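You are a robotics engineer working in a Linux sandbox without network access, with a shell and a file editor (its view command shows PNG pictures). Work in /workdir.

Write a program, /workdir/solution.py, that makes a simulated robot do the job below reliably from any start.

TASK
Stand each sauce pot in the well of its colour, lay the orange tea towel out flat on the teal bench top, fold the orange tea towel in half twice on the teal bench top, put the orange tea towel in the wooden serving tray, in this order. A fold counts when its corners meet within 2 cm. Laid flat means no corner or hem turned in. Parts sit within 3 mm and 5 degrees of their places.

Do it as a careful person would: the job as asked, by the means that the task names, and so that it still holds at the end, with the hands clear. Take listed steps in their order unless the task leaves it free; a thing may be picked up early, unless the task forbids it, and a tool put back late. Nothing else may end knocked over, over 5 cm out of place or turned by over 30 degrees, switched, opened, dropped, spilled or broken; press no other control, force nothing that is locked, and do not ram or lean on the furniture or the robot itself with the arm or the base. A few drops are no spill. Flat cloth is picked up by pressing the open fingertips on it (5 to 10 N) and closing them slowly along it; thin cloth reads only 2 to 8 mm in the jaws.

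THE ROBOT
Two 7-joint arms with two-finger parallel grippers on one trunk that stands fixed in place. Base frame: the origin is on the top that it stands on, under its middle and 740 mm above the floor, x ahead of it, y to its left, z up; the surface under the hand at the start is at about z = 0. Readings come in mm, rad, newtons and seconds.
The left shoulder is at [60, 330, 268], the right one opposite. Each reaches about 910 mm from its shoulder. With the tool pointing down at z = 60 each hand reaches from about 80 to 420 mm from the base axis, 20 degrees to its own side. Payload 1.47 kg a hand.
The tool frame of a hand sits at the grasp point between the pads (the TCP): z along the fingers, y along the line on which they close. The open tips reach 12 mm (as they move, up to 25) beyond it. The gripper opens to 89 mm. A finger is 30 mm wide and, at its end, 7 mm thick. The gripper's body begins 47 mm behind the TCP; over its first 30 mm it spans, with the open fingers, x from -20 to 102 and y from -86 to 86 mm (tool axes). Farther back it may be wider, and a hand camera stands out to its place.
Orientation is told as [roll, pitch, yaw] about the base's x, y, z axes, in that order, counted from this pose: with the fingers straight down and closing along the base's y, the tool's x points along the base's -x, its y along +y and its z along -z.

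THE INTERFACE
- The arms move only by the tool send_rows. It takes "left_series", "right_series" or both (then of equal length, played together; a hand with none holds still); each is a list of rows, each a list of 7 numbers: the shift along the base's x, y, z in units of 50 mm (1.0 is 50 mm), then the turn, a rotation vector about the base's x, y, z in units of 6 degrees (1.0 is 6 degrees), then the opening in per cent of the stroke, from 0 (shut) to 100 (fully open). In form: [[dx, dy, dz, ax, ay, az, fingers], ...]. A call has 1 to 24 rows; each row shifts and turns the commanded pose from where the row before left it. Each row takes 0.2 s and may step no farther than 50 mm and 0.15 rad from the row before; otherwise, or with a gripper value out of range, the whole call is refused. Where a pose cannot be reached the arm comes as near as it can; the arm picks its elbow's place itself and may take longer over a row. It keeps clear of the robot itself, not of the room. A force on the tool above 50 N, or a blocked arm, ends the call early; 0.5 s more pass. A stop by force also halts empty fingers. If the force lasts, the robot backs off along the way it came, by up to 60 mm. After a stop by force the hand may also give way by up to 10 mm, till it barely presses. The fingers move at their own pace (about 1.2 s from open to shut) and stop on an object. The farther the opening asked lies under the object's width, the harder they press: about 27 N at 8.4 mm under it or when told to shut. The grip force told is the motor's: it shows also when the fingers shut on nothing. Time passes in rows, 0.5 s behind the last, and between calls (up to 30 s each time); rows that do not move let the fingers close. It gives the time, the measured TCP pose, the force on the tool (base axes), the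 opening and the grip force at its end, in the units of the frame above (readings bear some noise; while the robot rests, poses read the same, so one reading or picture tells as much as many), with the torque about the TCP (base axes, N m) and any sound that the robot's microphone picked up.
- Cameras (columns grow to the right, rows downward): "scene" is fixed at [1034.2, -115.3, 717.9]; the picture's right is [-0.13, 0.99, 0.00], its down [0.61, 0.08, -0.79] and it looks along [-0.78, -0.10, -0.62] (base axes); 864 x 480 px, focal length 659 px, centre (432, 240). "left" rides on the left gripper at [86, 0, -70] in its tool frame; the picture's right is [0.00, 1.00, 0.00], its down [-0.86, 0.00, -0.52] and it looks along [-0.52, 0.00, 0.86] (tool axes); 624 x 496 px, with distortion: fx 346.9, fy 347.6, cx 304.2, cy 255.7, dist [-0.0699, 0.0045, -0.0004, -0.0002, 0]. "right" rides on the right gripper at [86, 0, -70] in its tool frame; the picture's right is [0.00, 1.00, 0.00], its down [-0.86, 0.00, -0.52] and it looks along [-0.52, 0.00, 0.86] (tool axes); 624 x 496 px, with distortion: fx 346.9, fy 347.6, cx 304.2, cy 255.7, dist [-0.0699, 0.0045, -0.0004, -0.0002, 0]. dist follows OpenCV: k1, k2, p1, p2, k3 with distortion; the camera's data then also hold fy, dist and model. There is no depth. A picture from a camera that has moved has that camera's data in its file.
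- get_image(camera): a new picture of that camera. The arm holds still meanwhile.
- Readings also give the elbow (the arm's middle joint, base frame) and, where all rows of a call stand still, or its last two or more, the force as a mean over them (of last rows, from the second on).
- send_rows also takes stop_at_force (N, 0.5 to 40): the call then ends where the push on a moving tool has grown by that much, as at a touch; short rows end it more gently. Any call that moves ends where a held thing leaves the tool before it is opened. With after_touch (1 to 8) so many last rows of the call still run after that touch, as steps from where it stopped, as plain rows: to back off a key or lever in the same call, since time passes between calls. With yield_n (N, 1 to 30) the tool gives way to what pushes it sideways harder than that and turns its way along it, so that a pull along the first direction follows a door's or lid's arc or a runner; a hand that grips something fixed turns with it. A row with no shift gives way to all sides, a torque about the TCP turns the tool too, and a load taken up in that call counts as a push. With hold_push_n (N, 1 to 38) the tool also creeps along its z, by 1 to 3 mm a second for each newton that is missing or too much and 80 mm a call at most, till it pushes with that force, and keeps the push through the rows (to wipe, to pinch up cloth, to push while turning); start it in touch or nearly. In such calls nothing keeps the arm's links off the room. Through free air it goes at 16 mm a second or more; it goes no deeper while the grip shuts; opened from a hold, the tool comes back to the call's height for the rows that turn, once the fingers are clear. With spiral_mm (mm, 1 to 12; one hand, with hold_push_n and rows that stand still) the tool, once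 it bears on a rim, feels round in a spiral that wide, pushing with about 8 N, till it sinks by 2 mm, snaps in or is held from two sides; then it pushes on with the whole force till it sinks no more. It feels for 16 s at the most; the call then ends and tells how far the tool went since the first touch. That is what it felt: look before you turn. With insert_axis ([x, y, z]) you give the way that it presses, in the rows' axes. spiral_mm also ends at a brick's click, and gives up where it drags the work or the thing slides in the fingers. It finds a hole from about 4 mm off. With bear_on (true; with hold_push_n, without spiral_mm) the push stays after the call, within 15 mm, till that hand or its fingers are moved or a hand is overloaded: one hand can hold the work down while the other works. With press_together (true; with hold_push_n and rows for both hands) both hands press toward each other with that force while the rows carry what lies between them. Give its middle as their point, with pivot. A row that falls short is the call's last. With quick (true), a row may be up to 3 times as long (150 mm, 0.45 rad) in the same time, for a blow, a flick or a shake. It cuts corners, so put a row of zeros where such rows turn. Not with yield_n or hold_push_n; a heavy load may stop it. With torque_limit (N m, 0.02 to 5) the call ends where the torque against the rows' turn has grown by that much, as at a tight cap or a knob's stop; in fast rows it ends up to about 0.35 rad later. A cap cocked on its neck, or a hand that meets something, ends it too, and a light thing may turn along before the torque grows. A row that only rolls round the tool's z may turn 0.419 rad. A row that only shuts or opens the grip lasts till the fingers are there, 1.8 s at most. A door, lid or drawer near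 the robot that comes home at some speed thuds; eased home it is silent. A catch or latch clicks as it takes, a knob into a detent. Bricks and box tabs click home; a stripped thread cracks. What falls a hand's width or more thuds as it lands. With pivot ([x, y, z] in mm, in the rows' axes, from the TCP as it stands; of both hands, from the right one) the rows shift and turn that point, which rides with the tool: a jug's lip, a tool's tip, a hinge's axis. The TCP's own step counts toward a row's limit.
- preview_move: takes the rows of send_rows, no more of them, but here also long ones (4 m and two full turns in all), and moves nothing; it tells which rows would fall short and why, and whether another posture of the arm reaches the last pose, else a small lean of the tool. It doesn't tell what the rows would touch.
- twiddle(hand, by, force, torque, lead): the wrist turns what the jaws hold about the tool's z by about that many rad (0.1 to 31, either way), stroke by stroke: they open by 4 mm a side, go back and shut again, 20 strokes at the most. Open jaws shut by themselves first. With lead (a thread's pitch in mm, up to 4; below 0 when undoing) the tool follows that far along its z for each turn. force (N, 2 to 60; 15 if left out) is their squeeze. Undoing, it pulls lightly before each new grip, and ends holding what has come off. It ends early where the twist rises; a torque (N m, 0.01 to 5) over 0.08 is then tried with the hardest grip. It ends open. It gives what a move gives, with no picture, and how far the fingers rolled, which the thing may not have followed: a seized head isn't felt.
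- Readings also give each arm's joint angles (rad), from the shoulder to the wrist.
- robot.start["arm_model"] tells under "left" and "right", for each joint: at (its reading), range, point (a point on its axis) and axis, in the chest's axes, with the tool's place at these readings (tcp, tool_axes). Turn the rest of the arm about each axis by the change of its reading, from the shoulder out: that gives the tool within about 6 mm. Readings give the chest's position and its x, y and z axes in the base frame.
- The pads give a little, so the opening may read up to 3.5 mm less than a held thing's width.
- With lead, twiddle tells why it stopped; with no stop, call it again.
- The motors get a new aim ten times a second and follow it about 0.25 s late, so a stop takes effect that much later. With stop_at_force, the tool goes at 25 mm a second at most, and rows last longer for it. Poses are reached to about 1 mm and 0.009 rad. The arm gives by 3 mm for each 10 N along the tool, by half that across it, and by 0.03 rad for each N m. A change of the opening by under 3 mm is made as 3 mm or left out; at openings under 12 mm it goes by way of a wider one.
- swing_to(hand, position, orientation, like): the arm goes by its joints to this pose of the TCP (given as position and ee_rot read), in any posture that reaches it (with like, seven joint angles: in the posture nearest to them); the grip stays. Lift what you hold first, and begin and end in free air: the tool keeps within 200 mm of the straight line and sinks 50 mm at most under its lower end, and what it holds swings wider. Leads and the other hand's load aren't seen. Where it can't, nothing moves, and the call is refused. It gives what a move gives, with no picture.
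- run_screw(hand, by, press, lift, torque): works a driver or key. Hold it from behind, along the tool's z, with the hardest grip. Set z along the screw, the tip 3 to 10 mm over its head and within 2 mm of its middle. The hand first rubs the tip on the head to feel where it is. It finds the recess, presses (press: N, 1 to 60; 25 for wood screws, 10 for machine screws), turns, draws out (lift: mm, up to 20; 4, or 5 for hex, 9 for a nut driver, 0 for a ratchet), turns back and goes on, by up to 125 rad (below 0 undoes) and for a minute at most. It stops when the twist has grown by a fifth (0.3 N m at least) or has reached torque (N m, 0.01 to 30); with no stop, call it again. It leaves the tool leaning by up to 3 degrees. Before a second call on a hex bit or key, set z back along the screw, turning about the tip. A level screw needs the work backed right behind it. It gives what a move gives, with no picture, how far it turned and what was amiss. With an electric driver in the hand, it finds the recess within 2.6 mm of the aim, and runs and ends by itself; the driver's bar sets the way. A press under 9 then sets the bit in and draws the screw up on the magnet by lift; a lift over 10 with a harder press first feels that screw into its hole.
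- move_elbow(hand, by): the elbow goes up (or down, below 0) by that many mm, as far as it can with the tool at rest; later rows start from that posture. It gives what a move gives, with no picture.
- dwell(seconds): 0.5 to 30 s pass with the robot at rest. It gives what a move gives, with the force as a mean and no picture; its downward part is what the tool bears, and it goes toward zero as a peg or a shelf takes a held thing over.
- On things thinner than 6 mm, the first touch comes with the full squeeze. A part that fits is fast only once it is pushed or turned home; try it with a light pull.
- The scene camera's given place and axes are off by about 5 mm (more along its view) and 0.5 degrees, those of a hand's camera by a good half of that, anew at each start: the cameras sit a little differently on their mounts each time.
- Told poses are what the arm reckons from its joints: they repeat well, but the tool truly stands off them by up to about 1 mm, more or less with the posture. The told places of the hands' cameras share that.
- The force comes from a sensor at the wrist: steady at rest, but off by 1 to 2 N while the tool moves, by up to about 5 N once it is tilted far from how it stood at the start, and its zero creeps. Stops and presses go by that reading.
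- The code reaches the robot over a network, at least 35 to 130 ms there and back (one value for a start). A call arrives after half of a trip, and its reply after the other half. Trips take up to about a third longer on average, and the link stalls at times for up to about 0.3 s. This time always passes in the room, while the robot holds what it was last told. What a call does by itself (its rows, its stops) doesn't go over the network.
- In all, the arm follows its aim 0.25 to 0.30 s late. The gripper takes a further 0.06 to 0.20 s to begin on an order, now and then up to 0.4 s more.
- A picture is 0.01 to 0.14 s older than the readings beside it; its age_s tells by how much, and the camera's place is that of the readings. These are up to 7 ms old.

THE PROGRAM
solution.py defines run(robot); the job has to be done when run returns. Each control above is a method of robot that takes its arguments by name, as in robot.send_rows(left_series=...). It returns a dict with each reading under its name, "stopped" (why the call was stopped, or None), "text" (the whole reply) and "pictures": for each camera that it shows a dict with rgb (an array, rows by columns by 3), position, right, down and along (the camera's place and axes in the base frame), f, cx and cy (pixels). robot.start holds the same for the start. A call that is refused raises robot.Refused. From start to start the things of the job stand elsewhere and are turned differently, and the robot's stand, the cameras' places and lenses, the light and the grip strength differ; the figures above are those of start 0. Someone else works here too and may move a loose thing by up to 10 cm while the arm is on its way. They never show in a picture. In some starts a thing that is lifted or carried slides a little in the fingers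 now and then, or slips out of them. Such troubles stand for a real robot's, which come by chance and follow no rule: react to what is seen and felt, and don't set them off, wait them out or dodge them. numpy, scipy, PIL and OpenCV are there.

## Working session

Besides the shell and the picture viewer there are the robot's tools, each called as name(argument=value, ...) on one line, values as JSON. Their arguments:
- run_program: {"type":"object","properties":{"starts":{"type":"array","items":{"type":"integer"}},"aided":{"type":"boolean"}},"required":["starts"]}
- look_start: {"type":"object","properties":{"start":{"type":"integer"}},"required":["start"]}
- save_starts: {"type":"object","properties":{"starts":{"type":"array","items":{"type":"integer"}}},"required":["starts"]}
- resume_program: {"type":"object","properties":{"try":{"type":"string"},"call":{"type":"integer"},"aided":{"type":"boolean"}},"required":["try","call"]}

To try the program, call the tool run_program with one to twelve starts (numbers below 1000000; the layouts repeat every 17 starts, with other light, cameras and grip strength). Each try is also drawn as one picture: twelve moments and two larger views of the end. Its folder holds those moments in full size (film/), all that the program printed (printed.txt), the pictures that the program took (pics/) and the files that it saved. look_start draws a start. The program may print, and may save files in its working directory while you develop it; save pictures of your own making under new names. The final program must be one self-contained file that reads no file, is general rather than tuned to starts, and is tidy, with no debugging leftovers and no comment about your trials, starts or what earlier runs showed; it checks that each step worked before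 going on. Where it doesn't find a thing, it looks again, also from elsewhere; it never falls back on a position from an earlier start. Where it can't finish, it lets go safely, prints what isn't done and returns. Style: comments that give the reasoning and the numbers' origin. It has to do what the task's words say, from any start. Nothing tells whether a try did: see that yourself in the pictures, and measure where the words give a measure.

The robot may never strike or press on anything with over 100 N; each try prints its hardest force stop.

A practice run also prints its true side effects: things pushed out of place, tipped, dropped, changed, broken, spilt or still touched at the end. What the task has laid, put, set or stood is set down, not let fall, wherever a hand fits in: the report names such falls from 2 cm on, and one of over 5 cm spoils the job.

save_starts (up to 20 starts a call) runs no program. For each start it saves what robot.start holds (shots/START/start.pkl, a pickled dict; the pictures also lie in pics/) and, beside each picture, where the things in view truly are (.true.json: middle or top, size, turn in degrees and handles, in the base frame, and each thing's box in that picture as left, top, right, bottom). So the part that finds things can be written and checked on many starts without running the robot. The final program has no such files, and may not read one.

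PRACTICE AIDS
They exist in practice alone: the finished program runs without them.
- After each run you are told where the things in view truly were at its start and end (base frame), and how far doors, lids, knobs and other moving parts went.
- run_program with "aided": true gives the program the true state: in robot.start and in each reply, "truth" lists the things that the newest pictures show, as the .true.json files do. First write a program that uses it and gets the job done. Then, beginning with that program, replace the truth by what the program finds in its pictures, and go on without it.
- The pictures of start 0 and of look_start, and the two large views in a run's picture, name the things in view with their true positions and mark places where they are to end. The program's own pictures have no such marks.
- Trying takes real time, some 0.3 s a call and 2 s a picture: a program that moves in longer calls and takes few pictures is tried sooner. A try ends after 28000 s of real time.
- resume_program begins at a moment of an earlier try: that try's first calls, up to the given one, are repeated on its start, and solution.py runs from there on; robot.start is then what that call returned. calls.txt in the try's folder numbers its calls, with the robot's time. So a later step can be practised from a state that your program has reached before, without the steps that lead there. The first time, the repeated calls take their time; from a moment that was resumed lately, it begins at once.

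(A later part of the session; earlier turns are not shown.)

```bash
cd /workdir/dev; cat p1t_see.py; cat xl.py
```

```text
# --------------------------------------------------------- finding the towel

# Measured in pictures of the towel lying flat: its sides, and how far inside a long and
# a short hem a pale stripe runs.
LONG, SHORT = 400.0, 280.0
STRIPE_IN, STRIPE_PITCH = (20.0, 40.0), 40.0

# The sides point away from the corner; the cloth lies anticlockwise from the first.
Corner = namedtuple("Corner", "place sides angle crooked")
Hem = namedtuple("Hem", "marks first last score")
Tip = namedtuple("Tip", "place spot plain")


def disc(radius):
    return cv2.getStructuringElement(cv2.MORPH_ELLIPSE, (2 * radius + 1,) * 2)


def line_through(points):
    """A point on the best line, and its direction from the first point to the last."""
    way = np.linalg.svd(points - points.mean(axis=0))[2][0]
    return points.mean(axis=0), way * np.sign(way @ (points[-1] - points[0]))


def crossing(p, a, q, b):
    return p + a * np.linalg.lstsq(np.c_[a, -b], q - p, rcond=None)[0][0]


def find_heap(views, bench, tray):
    """The crumpled towel as two posts to keep off, a wide low and a narrow high one."""
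    grid = Grid(bench.min(axis=0), bench.max(axis=0), 4.0)
    orange = (grid.share(views, "orange", 25.0) > 0.3) & (depth_in(tray.footprint, grid.xy) < -10)
    points = outline(ndimage.binary_opening(ndimage.binary_closing(orange, iterations=3), iterations=2))
    if len(points) < 40:
        return []
    middle, radius = cv2.minEnclosingCircle(grid.place(points[:, ::-1]).astype(np.float32))
    return [(*middle, 0.9 * radius, 0, 40), (*middle, 0.5 * radius, 0, 90)]


class Outline:
    """The towel's outline on the level z, within the polygon `region`, from one picture:
    a point every 2 mm, anticlockwise. `free` tells where bare bench shows just outside
    it, so that it is the cloth's edge there and not that of something hiding the cloth.
    Wood is close to the towel's colour: all that `tray` hides is left out, and without a
    tray to leave out, the towel is taken to lie on wood and only its orange counts."""

    def __init__(self, view, region, tray, z=2.0):
        self.view, self.z = view, z
        grid = Grid(region.min(axis=0), region.max(axis=0), 1.5)
        allowed = depth_in(region, grid.xy) > 0
        if tray is not None:
            foot, eye = tray.footprint, view.origin
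            tops = eye[:2] + (foot - eye[:2]) * (eye[2] - z) / (eye[2] - WALL_Z)
            allowed &= depth_in(cv2.convexHull(np.r_[foot, tops].astype(np.float32))[:, 0], grid.xy) < -6
        orange, cloth = (((view.sample(view.mask[m], at(grid.xy, z)) > 0.5) & allowed).astype(np.uint8)
                         for m in ("orange", "cloth"))
        orange = cv2.morphologyEx(orange, cv2.MORPH_OPEN, np.ones((2, 2), np.uint8)) & orange
        mask = cv2.morphologyEx(orange, cv2.MORPH_CLOSE, disc(6))
        if tray is not None:
            # The pale stripes count only beside orange: the arms have nearly their colour.
            mask = cv2.morphologyEx(mask | cloth & cv2.dilate(orange, disc(9)), cv2.MORPH_CLOSE, disc(2))
        border = outline(cv2.morphologyEx(mask, cv2.MORPH_OPEN, disc(2)))
        self.found = len(border) > 60
        if not self.found:
            return
        self.cells = grid.xy[cv2.fillPoly(np.zeros_like(mask), [border], 1) > 0]
        self.share = len(self.cells) * grid.cell ** 2 / (LONG * SHORT)   # of the flat towel's area
        self.middle = self.cells.mean(axis=0)
        points = ndimage.gaussian_filter1d(grid.place(border[:, ::-1]), 1.0, axis=0, mode="wrap")
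        if cv2.contourArea(points.astype(np.float32), oriented=True) < 0:
            points = points[::-1]
        run = np.cumsum(np.linalg.norm(points - np.roll(points, 1, axis=0), axis=1))
        even = np.arange(0.0, run[-1], 2.0)
        points = np.stack([np.interp(even, run, c, period=run[-1]) for c in points.T], axis=1)
        along = np.roll(points, -2, axis=0) - np.roll(points, 2, axis=0)
        self.outward = -left_of(along) / np.maximum(np.linalg.norm(along, axis=1, keepdims=True), 1e-6)
        self.points = points + grid.cell / 2 * self.outward   # the border ran through the cells' middles
        teal = view.sample(view.mask["teal"], at(self.points + 6 * self.outward, z))
        self.free = ndimage.uniform_filter1d(teal, 7, mode="wrap") > 0.35

    def nearest(self, place):
        return int(np.linalg.norm(self.points - place, axis=1).argmin())

    def stretch(self, i, first, last):
        """The outline from `first` to `last` mm past its point i; before it below 0."""
        return self.points[(i + np.linspace(first / 2, last / 2, 24).round().astype(int)) % len(self.points)]

    @cached_property
    def corners(self):
        """Where the outline turns outward by 35 degrees or more within 30 mm either way."""
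        points, count = self.points, len(self.points)
        ahead, behind = (np.roll(points, k, axis=0) - points for k in (-15, 15))
        angles = np.degrees(np.arctan2(*behind.T[::-1]) - np.arctan2(*ahead.T[::-1])) % 360
        sharpest = ndimage.minimum_filter1d(angles, 25, mode="wrap")
        corners = []
        for i in np.nonzero((angles == sharpest) & (angles < 145))[0]:
            if self.free[(i + np.arange(-18, 19)) % count].mean() < 0.85:
                continue
            parts = self.stretch(i, 6, 52), self.stretch(i, -6, -52)
            (p, a), (q, b) = map(line_through, parts)
            meet = crossing(p, a, q, b)
            crooked = float(np.std(parts[0] @ left_of(a)) + np.std(parts[1] @ left_of(b)))
            corners.append(Corner(meet if dist(meet, points[i]) < 12 else points[i], (a, b),
                                  (heading(b) - heading(a)) % 360, crooked))
        return corners

    @cached_property
    def box(self):
        """The tightest rectangle round it: middle, direction of the long side, size."""
        middle, size, yaw = cv2.minAreaRect(self.points.astype(np.float32))
        return np.array(middle), yaw + 90 * (size[0] < size[1]), np.array(sorted(size, reverse=True))

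    @cached_property
    def frame(self):
        """That rectangle's corners, anticlockwise; the first two share a long side."""
        return rectangle(*self.box)

    @cached_property
    def spans(self):
        """The cloth's length and its width, each on seven lines spread over the rectangle."""
        middle, yaw, size = self.box
        local = (self.points - middle) @ direction([yaw, yaw + 90]).T
        return np.array([[np.ptp(local[np.abs(local[:, 1 - k] - line) < 2.5, k])
                          for line in np.linspace(-1, 1, 7) * max(size[1 - k] / 2 - 25, 0)] for k in (0, 1)])

    @cached_property
    def cuts(self):
        """How much of each corner is missing: how far the cloth stays from where its two
        sides would meet. Unlike the rectangle's corner, that holds for skewed cloth too."""
        cuts = []
        for i in map(self.nearest, self.frame):
            meet = crossing(*line_through(self.stretch(i, 35, 110)), *line_through(self.stretch(i, -35, -110)))
            cuts.append(dist(meet, self.points[self.nearest(meet)]))
        return np.array(cuts)

    def hem_share(self, a, b, stripe_in):
        """How much of the outline from a anticlockwise to b is a true hem and not a fold,
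        told by the pale stripe that runs `stripe_in` mm inside a hem."""
        i = self.nearest(a)
        part = self.stretch(i, 20, 2 * ((self.nearest(b) - i) % len(self.points)) - 20)
        inside = part[:, None] + np.outer(stripe_in + np.array([-2.5, 0, 2.5]), left_of(unit(b - a)))
        orange = self.view.sample(self.view.mask["orange"], at(inside, self.z))
        return float((orange.min(axis=1) < 0.3).mean())

    def weave(self, origin, along, inward, turns, span, cell):
        """Fits the stripes of flat cloth in a patch beside a hem. The patch's `cell` is
        given along the hem and inward, from a corner or a stripe's end at `origin`. It may
        shift by `span` mm and turn. Returns the correlation, the origin and the turn."""
        u, v = Grid(*np.transpose(cell), 3.0).xy.reshape(-1, 2).T
        near = np.minimum(np.abs((u + 20) % STRIPE_PITCH - 20), np.abs(v % STRIPE_PITCH - 20))
        stripes = (5.5 - near).clip(0, 3)
        stripes = unit(stripes - stripes.mean())
        shifts = Grid((-span, -span), (span + 1, span + 1), 2.0).xy.reshape(-1, 2)
        fits = []
        for turn in turns:
            axes = np.array([along, inward]) @ direction([turn, turn + 90])
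            pale = self.view.sample(self.view.pale, at(origin + shifts[:, None] + np.c_[u, v] @ axes, self.z)).clip(0.5, 0.9)
            pale -= pale.mean(axis=1, keepdims=True)
            scores = pale @ stripes / (np.linalg.norm(pale, axis=1) + 0.2)
            fits.append((float(scores.max()), origin + shifts[scores.argmax()], axes))
        return max(fits, key=lambda f: f[0])

    @cached_property
    def hems(self):
        """The long hems that start at a true corner, told from a fold's corner by the
        stripes, each followed from stripe to stripe as far as it lies flat and uncovered."""
        hems = []
        for corner in self.corners:
            a, b = corner.sides
            middle = heading(unit(a) + unit(b))
            fits = [self.weave(corner.place, *direction([middle - s, middle + s]), range(-15, 16, 5), 6, ((6, 58), (4, 50)))
                    for s in (45, -45)]
            score, origin, axes = max(fits, key=lambda f: f[0])
            if score < 0.6 or abs(corner.angle - 90) > 30:
                continue
            marks, first = [origin, origin + STRIPE_PITCH * axes[0]], axes
            while len(marks) < 10:
                fit, place, turned = self.weave(marks[-1] + STRIPE_PITCH * axes[0], *axes, (-6, -3, 0, 3, 6), 4, ((-26, 20), (4, 38)))
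                if fit < 0.62:
                    break
                marks.append(place)
                axes = turned
            hems.append(Hem(np.array(marks), first, axes, score))
        return hems

    def tip(self, way, near=None):
        """The end that lies farthest along `way`, of those within 60 mm of `near` if that
        is given: its place, the middle of the cloth 28 mm in from it, and whether it is
        in plain view."""
        astray = 0 if near is None else np.linalg.norm(self.points - near, axis=1) > 60
        i = (self.points @ way - 1e4 * astray).argmax()
        ring = self.cells[np.abs(np.linalg.norm(self.cells - self.points[i], axis=1) - 28) < 6]
        plain = self.free[(i + np.arange(-10, 11)) % len(self.free)].mean() > 0.6
        return Tip(self.points[i], ring.mean(axis=0) if len(ring) else self.middle, plain)

    def still_fits(self, view):
        """Whether a later picture agrees with this outline to 8 mm, as far as it shows it."""
        inner, outer = (at(self.points[self.free] + d * self.outward[self.free], self.z) for d in (-8, 8))
        cloth, bench = view.mask["orange"], view.mask["teal"]
        agree = view.sample(cloth, inner).sum() + view.sample(bench, outer).sum()
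        differ = view.sample(bench, inner).sum() + view.sample(cloth, outer).sum()
        return differ < 0.15 * agree + 5
def corners(j, tag='', cam='scene'):
    j.look(cam); t = truth(j, 'towel'); LOG('C', tag, '#%d' % j.pics, t and np.array(t['own_corners']), t and t['top_z'], [j.opening(h) for h in HANDS], j.now['time']); return t and np.array(t['own_corners'])
def top(j, d=300., z=8.):
    return j.see_from('right', j.last_seen, d, z=z)
def axis(seen, out):
    mid, yaw, size = seen.box
    ax = max(direction([yaw, yaw + 90, yaw + 180, yaw + 270]), key=lambda d: d @ out)
    return mid + ax * ((seen.points - mid) @ ax).max(), ax
def epinch(j, hand, edge, out, gap, h, yaw, n=8, push=7., beside=6., cap=10.):
    dip = lambda g: min(cap, np.degrees(np.arcsin(min(1, h / (g + 7)))))
    spot = edge - (gap / 2 - beside) * out
    pose = dipped(j.pinch_pose(hand, spot, yaw, gap), at(spot, 8), gap, out, dip(gap))
    j.come_down({hand: pose}, gap)
    return j.close_on([hand], out, [(-gap / 2 / n, g, dip(g), 1) for g in np.linspace(gap, 0, n + 1)[1:]], 0., push)
def fold2(j, hand, seen, out, gap=40., h=1.5, back=54., lean=0., n=5):
    edge, out = axis(seen, out); far, way = axis(seen, -out)
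    yaw = 180 + wrap(2 * (heading(out) + 90)) / 2
    epinch(j, hand, edge, out, gap, h, yaw, n)
    p = j.tips(hand)[:2]; q = far - back * way; R = dist(p, q) / 2; m = (p + q) / 2
    j.go({hand: [(at(m - R * np.cos(a) * way, 16 + 0.75 * R * np.sin(a)), yaw) for a in np.radians(np.arange(20., 181., 20.))]}, 25.)
    if lean: j.move({hand: dipped(j.pose(hand), at(q, 12), 0., way, lean)}, 20.)
    corners(j, 'pre', hand); j.release([hand], gap=44.)
    j.last_seen = far - 100 * way
    return way
def stroke(j, hand, seen, way, start=92., gap=86., dip=-1., push=6.):
    end, way = axis(seen, way); spot = end - start * way
    yaw = 180 + wrap(2 * (heading(way) + 90)) / 2
    j.come_down({hand: dipped(j.pinch_pose(hand, spot, yaw, 0.), at(spot, 12), 0., way, dip)}, 0.)
    j.rub([hand], push, way, (gap / 2, gap, dip, 10))
    j.lift([hand], 85., 40.)
def lifted(j, hand, p, out, hang=True, land=3.):
    yaw = j.pose(hand).yaw
    j.go({hand: [(at(p - 45 * out, 90), yaw)]}, 25.); corners(j, 'peel', hand)
    if hang:
        j.go({hand: [(at(p - 130 * out, 215), yaw), (at(p - 130 * out, 250), yaw)]}, 25.); corners(j, 'hang', hand)
        j.go({hand: [(at(p - 151 * out, 168), yaw), (at(p - 164 * out, 154), yaw)]}, 14.)
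    j.go({hand: [(at(p - land * out, 16), yaw)]}, 14.)
def carry(j, hand, seen, out, gap=56., h=4., hang=True, **k):
    edge, out = axis(seen, out)
    LOG('CARRY', gap, h, k)
    epinch(j, hand, edge, out, gap, h, 180 + wrap(2 * (heading(out) + 90)) / 2, **k)
    lifted(j, hand, j.tips(hand)[:2], out, hang)
    j.release([hand], gap=gap)
```

```bash
cd /workdir/dev; sed -n 288,480p p4_towel.py
```

```text
    """Lifted near both ends of a long hem, the towel hangs flat and can be laid flat. In
    a heap these corners are not to be seen, so gravity finds them: the end that trails
    last is a corner, the end that trails last from a corner is the opposite one, and when
    the towel is laid from these two the other two stick out."""

    def __init__(self, robot):
        super().__init__(robot)
        self.chance = np.random.default_rng(0)   # so that a repeated try differs a little
        self.trailed = False   # the towel lies as it was trailed, its best end toward the aid
        self.lays = []         # the directions in which it has been laid from a hem since then
        self.tidied = []       # the flaws worked on since it was last laid

    def tip_pose(self, hand, tip):
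        """The hand over a tip, closing as nearly across it as may be; else None."""
        yaw = heading(tip.spot - tip.place)
        if hand == self.aid:
            yaw = self.yaw + np.clip(wrap(yaw + 180 - self.yaw), -50, 50)
        return next(filter(None, (self.either_way(hand, tip.spot, yaw + turn)
                                  for turn in (0, 25, -25, 50, -50, 75, -75))), None)

    def best_end(self, seen):
        """Of the ends that the lead hand can pinch, the way to the one that sticks out
        most; a square corner counts for more."""
        def merit(way):
            tip = seen.tip(way)
            if self.tip_pose(self.lead, tip) is None:
                return -np.inf
            square = any(dist(c.place, tip.place) < 15 and abs(c.angle - 85) < 20 for c in seen.corners)
            return dist(tip.place, seen.middle) + 40 * square + 30 * tip.plain + self.chance.uniform(0, 25)

        return max(direction(np.arange(0.0, 360.0, 20.0)), key=merit)

    def take_end(self, hand, seen, way):
        """Pinches the towel across the end that lies farthest along `way`. The height of a
        heap is not known, so the hand looks again from close by, and feels for the cloth."""
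        tip = seen.tip(way)
        low = self.tip_pose(hand, tip)
        self.gap[hand] = PINCH_GAP
        hovers = [low.moved(-height * low.axes[:, 2]) for height in (130, 100, 65)] if low else []
        seen = any(self.in_reach(hand, pose) and self.travel(hand, pose) for pose in hovers) and self.outline_now(hand)
        if not seen:
            return False
        LOG("  end", hand, tip, seen.tip(way, tip.place))
        tip = seen.tip(way, tip.place)
        low = self.tip_pose(hand, tip)
        if low is None or not (tip.plain or hand == self.lead) or not self.travel(hand, low.moved(65 * UP)):
            return False
        self.move({hand: low.moved(30 * UP)}, 25.0)
        self.move({hand: low}, 6.0, stop_at_force=6.0)
        return self.close_on([hand])

    def trail(self):
        """The lead hand lifts the towel clear, over the aid's end of the work area, and
        lays most of it out toward its own side."""
        hand, middle = self.lead, self.middle
        start, turned = middle - 240 * self.side, self.yaw - 60 * self.side[1]
        self.last_seen = start
        self.stand_off(self.aid)
        self.last_seen = middle + 60 * self.side
        via = (self.tips(hand)[:2] + start) / 2
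        via[0] = max(via[0], middle[0])
        return (self.lift([hand], 60.0) and self.has_cloth(hand)
                and self.haul({hand: [(at(via, 400), turned), (at(start, 480), turned)]})
                and self.haul({hand: [(at(middle + 195 * self.side, 165), self.yaw)]}, 35.0))

    def spread(self, way):
        """Lifts the towel with both hands, draws it taut between them and drags it along
        `way` till the hands are nearly down. Tells whether both still have it."""
        middle = self.middle
        span = dist(*(self.tips(h)[:2] for h in HANDS))
        offset = {self.aid: -np.clip(span / 2, 155, 178)}
        offset[self.lead] = offset[self.aid] + np.clip(span - 20, 215, 330)

        def both(points):
            return {h: [(p + at(offset[h] * self.side, 0), self.yaw) for p in points] for h in HANDS}

        if not (self.lift(HANDS, 50.0, 25.0) and self.haul(both([at(middle, 300)]), 35.0)):
            return False
        self.go({self.lead: [(at(middle + (offset[self.aid] + 448) * self.side, 300), self.yaw)]}, 10.0, stop_at_force=3.0)
        offset[self.lead] = offset[self.aid] + (self.tips(self.lead) - self.tips(self.aid))[:2] @ self.side - 4
        LOG("  span", offset[self.lead] - offset[self.aid], way, [self.opening(h) for h in HANDS], self.now["time"])
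        DEBUG_LOOK(self)
        self.go(self.shifted([self.lead], (-35 * self.side, 300)))   # slack for the swivels
        self.last_seen, self.tidied = middle, []
        for late, short in sorted(itertools.product(range(0, 91, 15), range(0, 91, 15)), key=lambda o: o[0] + 1.1 * o[1]):
            path = self.lay_path(middle + way * late * AHEAD, way, short)
            stroked = at(path[-1][:2] + way * 30 * AHEAD, 5)
            poses = depth_in(self.bench, stroked) > 32 and self.tip_poses(both(path + [stroked]))
            if poses:
                for hand in HANDS:
                    self.prepare(hand, poses[hand])
                if self.reaches(self.tip_poses(both(path))):
                    LOG("  lay", late, short)
                    return self.haul(both(path[:1]), 35.0) and self.haul(both(path[1:]), 28.0)
        return False

    def lay_by_hem(self, way, turn_over=False):
        """Lays the towel with the held hem leading. The strip between the fingers and the
        hem hangs in front, so the hands land going backward, which draws it out. They open
        pressing on the cloth, which undoes the pinch, and drag on till all is taut again.
        Dragged the other way, the towel lands on its other face, and the strip is stroked out."""
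        way = -way if turn_over else way
        self.lays.append(way)
        forward = way * AHEAD
        if not self.spread(way):
            return
        ends = {h: self.pinch_pose(h, self.tips(h)[:2] + 25 * forward, self.yaw) for h in HANDS}
        if turn_over or not all(ends.values()):
            self.go(self.shifted(HANDS, (0.0, 7)), 14.0)
            self.release(HANDS, 45 * forward)
        elif not self.move({h: end.moved(at(-53 * forward, 0)) for h, end in ends.items()}, 14.0):
            DEBUG_LOOK(self)
            self.rub(HANDS, 4.0, (21 * forward, 42.0, 4), (32 * forward, 42.0, 4))
            self.release(HANDS)

    def hem_poses(self, a, b):
        """Both hands over the ends of the hem that has the cloth to its left from a to b."""
        along = unit(b - a)
        spots = [end + HEM_IN * left_of(along) for end in (a + END_IN * along, b - END_IN * along)]
        spots.sort(key=lambda p: -p @ self.side)
        return {h: self.pinch_pose(h, p, heading(spots[1] - spots[0])) for h, p in zip((self.lead, self.aid), spots)}

    def long_hem(self, seen):
        """The hands' poses at what looks most like a long hem, and the direction of its lay.
        The hem that trailed in the last lay is the one that lies best."""
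        options = []
        for a, b in itertools.permutations(seen.corners, 2):
            length, along = dist(a.place, b.place), unit(b.place - a.place)
            run = 2 * ((seen.nearest(b.place) - seen.nearest(a.place)) % len(seen.points))
            if not (300 < length < LONG + 20 and run < 1.2 * length and abs(along[1]) > 0.5):
                continue
            way, poses = int(np.sign(along[1])), self.hem_poses(a.place, b.place)
            cost = (corner_flaw(a, b.place) + corner_flaw(b, a.place) + abs(length - LONG) / 25
                    + 2 * (1 - seen.hem_share(a.place, b.place, STRIPE_IN[0])))
            # The more of the towel lies open, the surer it is that its corners are real ones.
            if cost < 2.5 + 12 * max(0.0, seen.share - 0.5) and all(poses.values()):
                options.append((cost + 2.5 * (self.lays[-1:] == [way]), poses, way))
            LOG("  pair", a.place, b.place, cost, way, all(poses.values()))
        return min(options, key=lambda o: o[0])[1:] if options else None

    def free_corner(self, held):
        """After a lay from opposite corners: the picture, and in it the corner that is
        a long hem away from the held one."""
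        seen = self.see_from(self.lead, self.middle + 30 * self.side, 460.0)
        options = [(corner_flaw(c, held) + abs(dist(c.place, held) - 372) / 30, c.place)
                   for c in (seen.corners if seen else [])
                   if 290 < dist(c.place, held) < LONG and c.place[0] - held[0] > 70]
        LOG("  options", options)
        return seen, min(options, key=lambda o: o[0])[1] if options else None

    def uncover(self, seen, held, corner):
        """The two flaps overlap, and the other one would hook over this hem if it lay on
        top. Its stripes then show there, which run 20 degrees askew to the hem. In that
        case it is drawn back toward the fold. Tells whether the cloth was touched."""
        along = unit(corner - held)
        outward = left_of(along) * np.sign(left_of(along)[0])
        overlap, own = (wrap(4 * (seen.grain(p) - heading(along))) / 4
                        for p in (held + 0.45 * (corner - held) - 30 * outward, corner - 45 * (along + outward)))
        flap = seen.tip(outward)
        LOG("  flap", overlap, own, flap.place, (flap.place - held) @ outward)
        if abs(overlap - own / 2) < 13.5 or (flap.place - held) @ outward < 25:
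            return False
        spot = flap.place + 42 * unit(flap.spot - flap.place)
        if self.pinch({self.lead: self.pinch_pose(self.lead, spot, self.yaw)}):
            for aside in (0.05, 0.15, 0.25, 0.35):
                goal = held + 0.95 * dist(spot, held) * unit(self.side + aside * AHEAD)
                path = self.shifted([self.lead], (0.2 * (goal - spot), 50), (0.8 * (goal - spot), 50), (goal - spot, 22))
                if self.tip_poses(path):
                    self.go(path, 30.0)
                    break
            self.release([self.lead])
        return True

    def by_opposite_corners(self):
        """From a trailed towel to one laid from a long hem. Where its trailing end lies too
        near to be the opposite corner, the towel is put down; that end is then a better one."""
        seen = self.see_from(self.aid, self.middle - 100 * self.side, 380.0, self.yaw - 45 * self.side[1])
        length = dist(seen.tip(-self.side).place, self.tips(self.lead)[:2]) if seen else 0.0
        LOG("  length", length)
        if length < 300 or not self.take_end(self.aid, seen, -self.side):
            end = max((self.middle + s * self.side for s in range(140, 330, 20)),
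                      key=lambda p: min(depth_in(self.bench, p), 70) + p @ self.side / 10)
            self.trailed = self.go({self.lead: [(at(end, 18), self.yaw)]}, 35.0)
            return
        if not (self.spread(-1) and self.haul(self.shifted(HANDS, (-25 * AHEAD, 8)), 20.0)):
            return
        self.release([self.lead])
        held = self.tips(self.aid)[:2]
        seen, corner = self.free_corner(held)
        if corner is not None and self.uncover(seen, held, corner):
            seen, corner = self.free_corner(held)
        if corner is not None:
            ends = sorted((corner, held), key=lambda p: p[1])
```

```bash
cd /workdir/dev; cat p0_core.py
```

```text
import itertools
from collections import namedtuple
from functools import cached_property

import cv2
import numpy as np
from scipy import ndimage, optimize, signal
from scipy.spatial.transform import Rotation

HANDS = ("left", "right")
UP = np.array([0.0, 0.0, 1.0])
TOOL_DOWN = np.diag([-1.0, 1.0, -1.0])   # tool axes at roll = pitch = yaw = 0
TEAL = np.array([0.345, 0.51, 0.51])     # the bench's colour in a neutral picture
STROKE = 89.0                            # mm between the fully open fingers


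class GiveUp(Exception):
    """A step cannot be finished; the message says what is not done."""


# ----------------------------------------------------------------- geometry

def unit(v):
    return np.asarray(v, float) / max(np.linalg.norm(v), 1e-9)


def dist(a, b):
    return float(np.linalg.norm(np.subtract(a, b)))


def heading(v):
    return float(np.degrees(np.arctan2(v[1], v[0])))


def direction(degrees):
    return np.stack([np.cos(np.radians(degrees)), np.sin(np.radians(degrees))], axis=-1)


def left_of(v):
    return np.stack([-v[..., 1], v[..., 0]], axis=-1)


def wrap(degrees):
    return (degrees + 180.0) % 360.0 - 180.0


def at(xy, z):
    """Points from their x, y (any further coordinate is dropped) and a height."""
    xy = np.asarray(xy, float)[..., :2]
    return np.concatenate([xy, np.broadcast_to(z, xy.shape[:-1])[..., None]], axis=-1)


def climb(score, start, span):
    """The best point of `score` within `span` of `start`, by ever finer grids."""
    square = np.array(list(itertools.product(range(-6, 7), repeat=2)), float)
    for step in (span / 6, span / 24, span / 96):
        places = start + step * square
        scores = score(places)
        start = places[scores.argmax()]
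    return start, float(scores.max())


class Pose:
    """A tool pose: the TCP, the yaw and the lean, in degrees. The camera sits on the
    side opposite to direction(yaw) and looks that way. The lean tells how far the
    fingers point away from straight down: toward direction(yaw), and to its left."""

    def __init__(self, p, yaw, lean=(0.0, 0.0)):
        self.p, self.yaw, self.lean = np.array(p, float), float(yaw), np.array(lean, float)

    @classmethod
    def leaning(cls, p, yaw, level):
        """The same, with the lean given as a vector in the base's x and y."""
        return cls(p, yaw, (np.dot(level, direction(yaw)), np.dot(level, direction(yaw + 90))))

    @classmethod
    def of(cls, p, axes):
        level = np.degrees(np.arccos(np.clip(-axes[2, 2], -1, 1))) * unit(axes[:2, 2])
        upright = (cls(p, 0.0, level).axes @ TOOL_DOWN).T @ axes
        return cls.leaning(p, heading(-upright[:2, 0]), level)

    @property
    def axes(self):
        tilt = Rotation.from_rotvec([self.lean[1], -self.lean[0], 0.0], degrees=True)
        return (Rotation.from_euler("z", self.yaw, degrees=True) * tilt).as_matrix() @ TOOL_DOWN

    def moved(self, shift):
        return Pose(self.p + shift, self.yaw, self.lean)

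    def to(self, p):
        return Pose(p, self.yaw, self.lean)

    def toward(self, other, s):
        return Pose(self.p + s * (other.p - self.p), self.yaw + s * (other.yaw - self.yaw),
                    self.lean + s * (other.lean - self.lean))


class View:
    """One picture with its camera model."""

    def __init__(self, picture, mount=np.zeros(6)):
        self.picture = picture
        self.rgb = np.ascontiguousarray(picture["rgb"])
        told = np.array([picture[k] for k in ("right", "down", "along")], float).T
        # `mount` is how far the camera truly sits off its told place, in its own axes.
        self.origin = np.array(picture["position"], float) + told @ mount[:3]
        self.axes = told @ Rotation.from_rotvec(mount[3:], degrees=True).as_matrix()
        self.K = np.array([[picture["f"], 0, picture["cx"]],
                           [0, picture.get("fy", picture["f"]), picture["cy"]], [0, 0, 1.0]])
        self.lens = np.array(picture.get("dist", np.zeros(5)), float)

    def project(self, points):
        """Pixels of base-frame points; far outside the picture for those not in front."""
        points = np.asarray(points, float)
        c = (points.reshape(-1, 3) - self.origin) @ self.axes
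        x, y = (c[:, :2] / np.maximum(c[:, 2:], 1e-3)).T
        r2 = np.minimum(x * x + y * y, 3.0)   # the lens polynomial holds only in the picture
        k1, k2, p1, p2, k3 = self.lens[:5]
        radial = 1 + r2 * (k1 + r2 * (k2 + r2 * k3))
        u = x * radial + 2 * p1 * x * y + p2 * (r2 + 2 * x * x)
        v = y * radial + 2 * p2 * x * y + p1 * (r2 + 2 * y * y)
        pixels = np.c_[u, v] * self.K[[0, 1], [0, 1]] + self.K[:2, 2]
        pixels[c[:, 2] < 1] = -1e4
        return np.clip(pixels, -1e4, 1e4).reshape(points.shape[:-1] + (2,))

    def rays(self, pixels):
        flat = cv2.undistortPoints(np.asarray(pixels, float).reshape(-1, 1, 2), self.K, self.lens)
        rays = np.c_[flat.reshape(-1, 2), np.ones(len(flat))] @ self.axes.T
        return rays / np.linalg.norm(rays, axis=1, keepdims=True)

    def on_level(self, pixels, z):
        """x, y where the pixels' rays meet the level plane at height z."""
        rays = self.rays(pixels)
        reach = (z - self.origin[2]) / np.minimum(rays[:, 2:], -1e-3)
        return (self.origin + rays * reach)[:, :2].reshape(np.shape(pixels))

    def sample(self, image, points):
        """The image's values at base-frame points; 0 outside the picture."""
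        pixels = self.project(points).astype(np.float32)
        count = pixels.size // 2
        block = np.resize(pixels, (count // 1024 + 1, 1024, 2))   # remap limits a side's length
        values = cv2.remap(np.asarray(image, np.float32), block, None, cv2.INTER_LINEAR)
        return values.reshape(block.size // 2, -1)[:count].reshape(pixels.shape[:-1] + image.shape[2:])

    @cached_property
    def colour(self):
        """The picture, smoothed and scaled so that the bench has its usual teal:
        that takes out each camera's brightness and colour cast."""
        rgb = cv2.GaussianBlur(self.rgb.astype(np.float32) / 255.0, (0, 0), 0.7)
        h, s, v = cv2.split(cv2.cvtColor(rgb, cv2.COLOR_RGB2HSV))
        bench = (h > 140) & (h < 220) & (s > 0.15) & (v > 0.25)
        if bench.mean() < 0.02:
            return rgb
        return rgb * (TEAL / np.median(rgb[bench], axis=0)).astype(np.float32)

    @cached_property
    def pale(self):
        """Blue over green: mango 0.4, towel 0.53, wood 0.72, the towel's stripes 0.87.
        Unlike the hue, that also holds where a bright picture's red is cut off."""
        return self.colour[..., 2] / np.maximum(self.colour[..., 1], 0.02)

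    @cached_property
    def mask(self):
        """Pixels by material. Each limit lies between the hues of the balanced
        materials: chilli 5, towel 24, wood 33, mango 44, mint 109, bench 180."""
        h, s, v = cv2.split(cv2.cvtColor(self.colour, cv2.COLOR_RGB2HSV))
        dark = (s < 0.2) & (v < 0.36)
        return {"teal": (h > 150) & (h < 210) & (s > 0.14) & (v > 0.16),
                "red": ((h < 13) | (h > 345)) & (s > 0.42) & (v > 0.2),
                "yellow": (h > 38) & (h < 66) & (s > 0.46) & (v > 0.3),
                "green": (h > 90) & (h < 135) & (s > 0.28) & (v > 0.18),
                "white": (s < 0.13) & (v > 0.48),
                "wood": (h > 27) & (h < 38) & (s > 0.33) & (s < 0.56) & (v > 0.2),
                "orange": (h > 13) & (v > 0.2) & ((h < 29) & (s > 0.5) | (h < 41) & (np.abs(self.pale - 0.55) < 0.08)),
                "cloth": (self.colour[..., 0] > self.colour[..., 1] - 0.04) & (v > 0.25) & ~dark,
                "dark": dark}


# ------------------------------------------------------------------- motion

def row(a, b, gap):
    """The row from one pose to another, in the interface's units."""
    turn = Rotation.from_matrix(b.axes @ a.axes.T).as_rotvec(degrees=True)
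    return np.r_[(b.p - a.p) / 50.0, turn / 6.0, np.clip(100.0 * gap / STROKE, 0.0, 100.0)].round(6).tolist()


class Chain:
    """One arm's joints, from arm_model. The robot follows rows with the least turn of
    its joints, so that the elbow drifts aside; the same rule here foretells where to."""

    def __init__(self, model, chest):
        self.points, self.axes = chest + model["point"], np.array(model["axis"])
        self.zero, self.range = np.array(model["at"]), np.array(model["range"])
        self.tcp, self.tool = chest + model["tcp"], np.array(model["tool_axes"]).T

    def state(self, joints):
        """A point on each joint's axis, these axes, the TCP and the tool's axes."""
        turn, shift, points, axes = np.eye(3), np.zeros(3), [], []
        for point, axis, angle in zip(self.points, self.axes, joints - self.zero):
            points.append(turn @ point + shift)
            axes.append(turn @ axis)
            step = cv2.Rodrigues(axis * angle)[0]
            turn, shift = turn @ step, shift + turn @ (point - step @ point)
        return np.array(points), np.array(axes), turn @ self.tcp + shift, turn @ self.tool

    def solve(self, joints, p, tool):
        """The nearest joints for a tool pose close by, and the way in which they can
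        turn without moving the tool. 300 mm count as much as a radian."""
        for _ in range(2):
            points, axes, tcp, now = self.state(joints)
            rates = np.c_[np.cross(axes, tcp - points) / 300, axes].T
            error = np.r_[(p - tcp) / 300, cv2.Rodrigues(tool @ now.T)[0][:, 0]]
            joints = joints + rates.T @ np.linalg.solve(rates @ rates.T + 1e-4 * np.eye(6), error)
        return joints, np.linalg.svd(rates)[2][6]

    def follow(self, joints, poses):
        track = [joints]
        for pose in poses:
            track.append(self.solve(track[-1], pose.p, pose.axes)[0])
        return np.array(track)

    def swivels(self, joints, stray):
        """Other postures with the same tool pose, as far as a swing by the joints takes
        the tool no more than `stray` mm off its place."""
        held = self.state(joints)[2:]
        for sign in (1, -1):
            there, free = self.solve(joints, *held)
            way = sign * free
            for _ in range(6):
                there, free = self.solve(there + 0.25 * way, *held)
                way = free * np.sign(free @ way)
                if dist(self.state((joints + there) / 2)[2], held[0]) > stray:
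                    break
                yield there


class Arms:
    """Both arms: keeps the latest readings and turns way points into rows."""

    def __init__(self, robot):
        self.robot, self.now = robot, robot.start
        model = robot.start["arm_model"]
        chest = np.array(robot.start["chest position"], float)
        self.chain = {h: Chain(model[h], chest) for h in HANDS}
        self.shoulder = {h: self.chain[h].points[0] for h in HANDS}
        # The two arms count their joints about the upright in opposite senses.
        self.sense = {h: np.sign(model[h]["axis"][0][2]) for h in HANDS}
        self.gap = {h: float(robot.start[h + "_opening"]) for h in HANDS}
        self.mount = {camera: np.zeros(6) for camera in HANDS + ("scene",)}

    def note(self, reply):
        self.now = {**self.now, **reply}
        return reply

    def bearing(self, hand, p):
        return heading(np.subtract(p[:2], self.shoulder[hand][:2]))

    def twist(self, hand, pose):
        """The wrist's turn from the middle of its range, where the camera is on the
        side away from the shoulder. The joint ends at 175 degrees either way."""
        return wrap(pose.yaw - self.bearing(hand, pose.p) - 180.0)

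    def unwound(self, hand, pose):
        """The pose with its yaw counted from that middle: between two such yaws the wrist
        does not cross its stop."""
        return Pose(pose.p, self.bearing(hand, pose.p) + 180.0 + self.twist(hand, pose), pose.lean)

    def pose(self, hand):
        """The measured pose, its yaw counted on through the wrist joint's turn."""
        axes = Rotation.from_euler("xyz", self.now[hand + "_ee_rot"]).as_matrix() @ TOOL_DOWN
        pose = Pose.of(self.now[hand + "_position"], axes)
        joint = -self.sense[hand] * np.degrees(self.joints(hand)[6])
        near = self.bearing(hand, pose.p) + 180.0 + joint
        pose.yaw = near + wrap(pose.yaw - near)
        return pose

    def joints(self, hand):
        return np.array(self.now[hand + "_joint angles"], float)

    def opening(self, hand):
        return float(self.now[hand + "_opening"])

    def force(self, hand):
        return np.array(self.now[hand + "_contact_force"], float)

    def rows(self, paths, step, row_turn=0.14):
        """Rows through the way points, the hands keeping in time with each other; the
        interface allows 50 mm and 0.15 rad a row."""
        paths = {h: [p] if isinstance(p, Pose) else list(p) for h, p in paths.items()}
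        here = {h: self.pose(h) for h in paths}
        series = {h: [] for h in paths}
        for k in range(max(map(len, paths.values()), default=0)):
            there, count = {}, 1
            for h, path in paths.items():
                goal = there[h] = self.unwound(h, path[min(k, len(path) - 1)])
                turn = np.radians(np.hypot(goal.yaw - here[h].yaw, dist(goal.lean, here[h].lean)))
                count = max(count, int(np.ceil(dist(goal.p, here[h].p) / step)),
                            int(np.ceil(turn / row_turn)))
            for h in paths:
                way = [here[h].toward(there[h], s) for s in np.linspace(0, 1, count + 1)]
                series[h] += [row(a, b, self.gap[h]) for a, b in zip(way, way[1:])]
            here = there
        return series

    def send(self, series, **options):
        """Plays rows, 24 to a call; returns why they were stopped, or None."""
        for k in range(0, max(map(len, series.values()), default=0), 24):
            part = {h + "_series": rows[k:k + 24] for h, rows in series.items()}
            stopped = self.note(self.robot.send_rows(**part, **options))["stopped"]
            if stopped:
                return stopped
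        return None

    def move(self, paths, step=48.0, **options):
        return self.send(self.rows(paths, step), **options)

    def reaches(self, paths):
        """Asks the robot whether it could follow these way points from where it is."""
        series = self.rows(paths, step=400.0, row_turn=1.5)
        try:
            reply = self.robot.preview_move(**{h + "_series": r for h, r in series.items()})
        except self.robot.Refused:
            return False
        return "short" not in reply["text"]

    def off(self, hand, goal):
        """How far the hand is from a pose, in mm; a degree counts as a millimetre."""
        here = self.pose(hand)
        turn = Rotation.from_matrix(goal.axes @ here.axes.T).magnitude()
        return dist(here.p, goal.p) + float(np.degrees(turn))

    def settle(self, hand, goal):
        """A move ends up to 1 mm off its aim; a short step takes most of that out."""
        for _ in range(2):
            if self.off(hand, goal) > 0.6:
                self.move({hand: goal})

    def grip(self, gaps):
        self.gap.update(gaps)
        return self.send({h: [row(self.pose(h), self.pose(h), gap)] for h, gap in gaps.items()})

    def look(self, camera):
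        reply = self.note(self.robot.get_image(camera=camera))
        return View(reply["pictures"][camera], self.mount[camera])

    def swing(self, hand, pose, like=None):
        """Goes by the joints, by default to a plain posture: elbow up, wrist near its
        middle. Tells whether the robot did so."""
        if like is None:
            turn = self.sense[hand] * np.radians([self.bearing(hand, pose.p), -self.twist(hand, pose)])
            like = [turn[0], -0.2, 0.0, 1.9, 0.0, 1.4, turn[1]]
        angles = Rotation.from_matrix(pose.axes @ TOOL_DOWN.T).as_euler("xyz")
        try:
            reply = self.robot.swing_to(hand=hand, position=pose.p.tolist(),
                                        orientation=angles.tolist(), like=[float(a) for a in like])
        except self.robot.Refused:
            return False
        return not self.note(reply)["stopped"]
```

```bash
cd /workdir/dev; cat dbg.py e4.py e5.py e6.py e7.py b.sh pv.py o1.py tl.sh rs.py; ls /workdir/runs | tail -20
```

```text
import time as _time, traceback as _tb
np.set_printoptions(precision=2, suppress=True, linewidth=200)
def _f(x):
    if isinstance(x, (float, np.floating)): return '%.3g' % x if abs(x) < 100 else '%.0f' % x
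    if isinstance(x, np.ndarray):
        m = np.abs(x).max() if x.size else 0
        return str(np.round(x.astype(float), 2).tolist() if m < 5 else np.round(x.astype(float), 1).tolist() if m < 100 else np.round(x).astype(int).tolist()).replace(' ', '')
    if isinstance(x, (tuple, list)): return '(' + ' '.join(map(_f, x)) + ')'
    if isinstance(x, dict): return '{' + ' '.join(_f(np.array(v) if isinstance(v, list) else v) for v in x.values()) + '}'
    return str(x)
def LOG(*a):
    with open('log.txt', 'a') as f: print(*map(_f, a), file=f)
def truth(a, name):
    r = [x for x in a.now.get('truth') or [] if name in x['name']]
    return r[0] if r else None
def TRUE(a, name):
    t = truth(a, {'red': 'chilli', 'white': 'garlic', 'green': 'mint', 'yellow': 'mango'}.get(name, name))
    return t and {k: v for k, v in t.items() if k in (('own_corners', 'lies_open', 'top_z') if name == 'towel' else ('centre', 'tilt'))}
def DEBUG_LOOK(a):
    if a.aided: a.look('scene'); LOG('  scene', a.calls, TRUE(a, 'towel'))
def DEBUG_LIMIT(a):
    if a.now['time'] > T_LIMIT: raise GiveUp('time')
T_LIMIT = 800
class Dbg(TowelJob):
    calls = 0
    def note(self, reply):
        self.calls += 1
        if reply.get('stopped') and 'as was asked' not in reply['stopped']: LOG('   STOP', self.calls, reply['stopped'][:110])
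        for h in HANDS:
            if reply.get(h + '_elbow', [0])[0] < -100: LOG('   ELBOW', self.calls, h, np.array(reply[h + '_elbow']))
        return super().note(reply)
    def reaches(self, paths):
        self.calls += 1
        series = self.rows(paths, step=400.0, row_turn=1.5)
        try: text = self.robot.preview_move(**{h + "_series": r for h, r in series.items()})['text']
        except self.robot.Refused as e: text = 'short REFUSED ' + str(e)
        r = 'short' not in text
        if not r: LOG('   short', self.calls, [(h, p[-1].p, p[-1].yaw, p[-1].lean) for h, p in paths.items()], text[:260].replace('\n', ' '))
        return r
    pics = 0
    def look(self, camera):
        self.pics += 1
        return super().look(camera)
    def travel(self, hand, goal, *a, **k):
        r = super().travel(hand, goal, *a, **k)
        if not r: LOG('   no travel', self.calls, hand, self.pose(hand).p, goal.p, goal.yaw, goal.lean)
        return r
    def move(self, paths, step=48.0, **o):
        r = super().move(paths, step, **o)
        for h, p in paths.items():
            g = p if isinstance(p, Pose) else p[-1]
            if not r and self.off(h, g) > 8: LOG('   OFF', self.calls, h, self.pose(h).p, g.p, g.yaw, g.lean)
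        return r
def main(robot, *steps):
    j = Dbg(robot); j.aided = bool(robot.start.get('truth'))
    try:
        for s in steps: s(j)
    except GiveUp as e: LOG('GIVEUP', e); print('GIVEUP', e)
    except Exception: LOG(_tb.format_exc()); print(_tb.format_exc()[-300:])
    j.drop_all() if hasattr(j, 'lead') else None
    for h in HANDS: j.park(h)
    LOG('done', j.now['time'], _time.process_time())
def run(robot):
    main(robot, Dbg.survey, Dbg.stand_pots, Dbg.do_towel)
def run(robot):
    def skip(j):
        j.pots = {}; j.well_colours = list(COLOURS)
        global is_folded
        real = is_folded
        is_folded = lambda seen, n: seen.share > (0.72, .3, .1)[n] and seen.share < (2, .72, .4)[n]
    main(robot, Dbg.survey, skip, Dbg.do_towel)
def run(robot):
    main(robot, Dbg.survey, Dbg.stand_pots)
def run(robot):
    def skip(j):
        j.pots = {c: (w, FLOOR_Z) for c, w in zip(COLOURS, j.tray.wells)}; j.well_colours = list(COLOURS); j.choose_sides()
        class S: pass
        s = S(); s.box = (j.middle - 100 * j.side, 90., np.array([198., 141.])); s.spans = np.array([[400.]])
        j.pinch_edge = lambda *a: LOG('EDGE', a[0], a[1].p, a[1].yaw, a[1].lean)
        j.put_in_tray(s); s.box = (j.middle, 90., 0); j.fold_across(s)
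    main(robot, Dbg.survey, skip)
cd /workdir; cat dev/p0_core.py dev/p1_see.py dev/p1t_see.py dev/p2_room.py dev/p3_pots.py dev/p4_towel.py dev/dbg.py "$@" > solution.py; python3 -c "import ast;ast.parse(open(\"solution.py\").read())"; date
"""pv.py out cols cell regex run ... : top views of the towel pictures whose NEXT log line matches regex (prefix < : whose previous lines do)"""
import sys,glob,re; sys.path.insert(0,'/workdir/dev')
from o1 import *
def files(run):
    L=[l for l in open(f'/workdir/runs/{run}/log.txt') if not re.match(r'   (swivel|ELBOW)|  (pairs|scene)',l)]
    F=sorted((f for f in glob.glob(f'/workdir/runs/{run}/pics/*.png') if '/000_' not in f),key=lambda f:int(f.split('/')[-1].split('_')[0]))
    I=[i for i,l in enumerate(L) if l.startswith('  pic ')]
    if not I: return []
    if '#' in L[I[0]]: F=[F[int(re.search(r'#(\d+)',L[i]).group(1))-1] for i in I]
    else: F=[f for f in F if 'scene' not in f][-len(I):]
    return [(f,L[i],L[i+1].strip(),L[i-1].strip(),' '.join(l.strip()[:12] for l in L[max(0,i-4):i] if l.startswith('  span'))) for f,i in zip(F,I)]
if __name__=='__main__':
    out,cols,cell,pat=sys.argv[1],int(sys.argv[2]),float(sys.argv[3]),sys.argv[4]; ims=[]
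    for run in sys.argv[5:]:
        for f,l,nxt,prev,span in files(run):
            if re.search(pat[1:],prev) if pat[0]=='<' else re.search(pat,nxt):
                im=draw(f,cell); cv2.putText(im,'t'+l.split()[4]+' '+span+' '+nxt[:34],(30,42),0,.4,(255,255,255),1)
                m=re.search(r'\{(\[\[.*?\]\])',l)
                if m:
                    for p in json.loads(m.group(1)): cv2.circle(im,draw.px(np.array(p[:2])),4,(0,0,255),1)
                ims.append(im)
    mont(out,ims,cols)
import sys, json, numpy as np, cv2, time
sys.path.insert(0,'/workdir/dev'); from mont import mont
exec(''.join(open('/workdir/dev/'+f).read() for f in ('p0_core.py','p1_see.py','p1t_see.py')))
BENCH=rectangle(np.array([200.,-100]),0,np.array([700,1400])); FAR=Tray((300,2000),0)
def load(f):
    d=json.load(open(f[:-4]+'.json')); d['rgb']=cv2.imread(f)[:,:,::-1]
    return d
def draw(f, cell=1.3, half=(190,270), bench=BENCH, tray=FAR):
    v=View(load(f)); o=Outline(v,bench,tray); draw.o=o
    mid=o.box[0] if o.found else np.array([350,-300.])
    g=Grid(mid-half,mid+half,cell)
    im=(v.sample(v.colour,at(g.xy,2)).clip(0,1)*255).astype(np.uint8)[:,:,::-1].copy()
    px=lambda p:tuple(int(round(c)) for c in g.index(p)[::-1])
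    draw.px=px
    if o.found:
        for p,fr in zip(o.points[::2],o.free[::2]):
            c,r=px(p)
            if 0<=r<im.shape[0] and 0<=c<im.shape[1]: im[r,c]=(0,255,0) if fr else (255,0,255)
        for c in o.corners: cv2.circle(im,px(c.place),2,(255,0,0),-1)
        for h in o.hems:
            for m in h.marks: cv2.circle(im,px(m+6*h.first[1]*(1+(h.first[0]@left_of(h.first[1])>0))),2,(0,0,0) if h.first[0]@left_of(h.first[1])>0 else (255,255,0),-1)
            cv2.putText(im,'%.2f/%d'%(h.score,len(h.marks)),px(h.marks[0]),0,.35,(255,255,255),1)
        if o.share>=.8:
            for c,u in zip(o.frame,o.cuts): cv2.putText(im,'%.0f'%u,px(c),0,.4,(255,255,255),1)
        cv2.putText(im,'%.2f %s %s'%(o.share,o.box[2].round().astype(int),o.spans.min(1).round().astype(int)),(30,28),0,0.4,(0,255,255),1)
    for x in range(-200,800,100): cv2.putText(im,str(x),(0,int(g.index((x,0))[0])+4),0,.35,(255,255,255),1)
    for y in range(-900,900,100): cv2.putText(im,'|'+str(y),(int(g.index((0,y))[1])-2,im.shape[0]-4),0,.35,(255,255,255),1)
    cv2.putText(im,'/'.join([p for p in f.split('/') if p not in('runs','pics','','workdir')])[:-4],(30,14),0,0.4,(0,255,255),1)
    return im
if __name__=='__main__':
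    mont(sys.argv[1],[draw(f,cell=float(sys.argv[3])) for f in sys.argv[4:]],int(sys.argv[2]))
# towel log without truth
sed -n '/^area 1/,$p' runs/$1/log.txt | grep -vE "^(survey|  pairs|  scene|   ELBOW|left_|right_|   now|  end|area|   swivel|  pic|done)" | sed -E 's/ -> \[[^]]*\]//; s/^ +//; s/stopped in row//; s/; the comm.*//' | cut -c1-${2:-70} | awk '/^(FLATTEN|FOLD|TRAY)/{printf "\n"} {printf "%s; ",$0}'; echo
"""rs.py extra.py TRY:TIME ... : builds solution.py for resuming; prints the call numbers"""
import sys,re,json,pickle,os
S={}
for a in sys.argv[2:]:
    run,t=a.split(':'); t=float(t)
    C=[l.split() for l in open(f'/workdir/runs/{run}/calls.txt') if l[0].isdigit()]
    c=[x for x in C if float(x[1])<=t+.5][-1]
    k=int(run.split('start')[1].split('_')[0]); st={'mount':{}}
    src=run
    if not any(l.startswith('survey') for l in open(f'/workdir/runs/{run}/log.txt')): src='017_start%d'%k
    for l in open(f'/workdir/runs/{src}/log.txt'):
        if l.startswith('mount'): st['mount'][l.split()[2]]=json.loads(re.search(r'\[.*?\]',l).group())
        if l.startswith('survey'):
            st['bench']=json.loads(re.search(r'\[\[.*?\]\]',l).group()); m=re.search(r'\]\] \((\[.*?\]) ([-0-9.]+)\)',l)
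            if m: st['tray']=(json.loads(m.group(1)),float(m.group(2)))
        if l.startswith('area'): st['middle']=json.loads(re.search(r'\[.*?\]',l).group())
    st['k']=k; S[float(c[1])]=st; print(run,c)
p=pickle.load(open('/workdir/shots/0/start.pkl','rb'))
open('/tmp/extra.py','w').write('STATES=%r\nMODEL=%r\n'%(S,{k:p[k] for k in('arm_model','chest position')})+'''
def resumed(robot):
    t = robot.start['time']; st = STATES[min(STATES, key=lambda s: abs(s - t))]
    for k, v in MODEL.items(): robot.start.setdefault(k, v)
    j = Dbg(robot); j.aided = True; j.k = st['k']
    j.bench = np.array(st['bench'], float); j.tray = Tray(*st['tray'])
    for h, m in st['mount'].items(): j.mount[h] = np.array(m)
    j.gap = {h: 0.0 if j.opening(h) < 14 else j.opening(h) for h in HANDS}
    if 'middle' in st:
        j.well_colours = list(COLOURS); j.pots = {c: (w, FLOOR_Z) for c, w in j.wells.items()}
        j.heap = [(*st['middle'], 0, 0, 0)]; j.choose_sides()
    return j
def guarded(robot, f):
    j = resumed(robot)
    try: f(j)
    except GiveUp as e: LOG('GIVEUP', e); print('GIVEUP', e)
    except Exception: LOG(_tb.format_exc()); print(_tb.format_exc()[-300:])
'''+open(sys.argv[1]).read())
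os.system('sh /workdir/dev/b.sh /tmp/extra.py')
024_start17
025_start17
026_start17
027_start17
028_start17
029_start17
030_start17
031_start34
031_start35
031_start36
031_start37
031_start38
031_start39
031_start40
031_start41
031_start45
031_start46
031_start47
031_start48
032_start17
```

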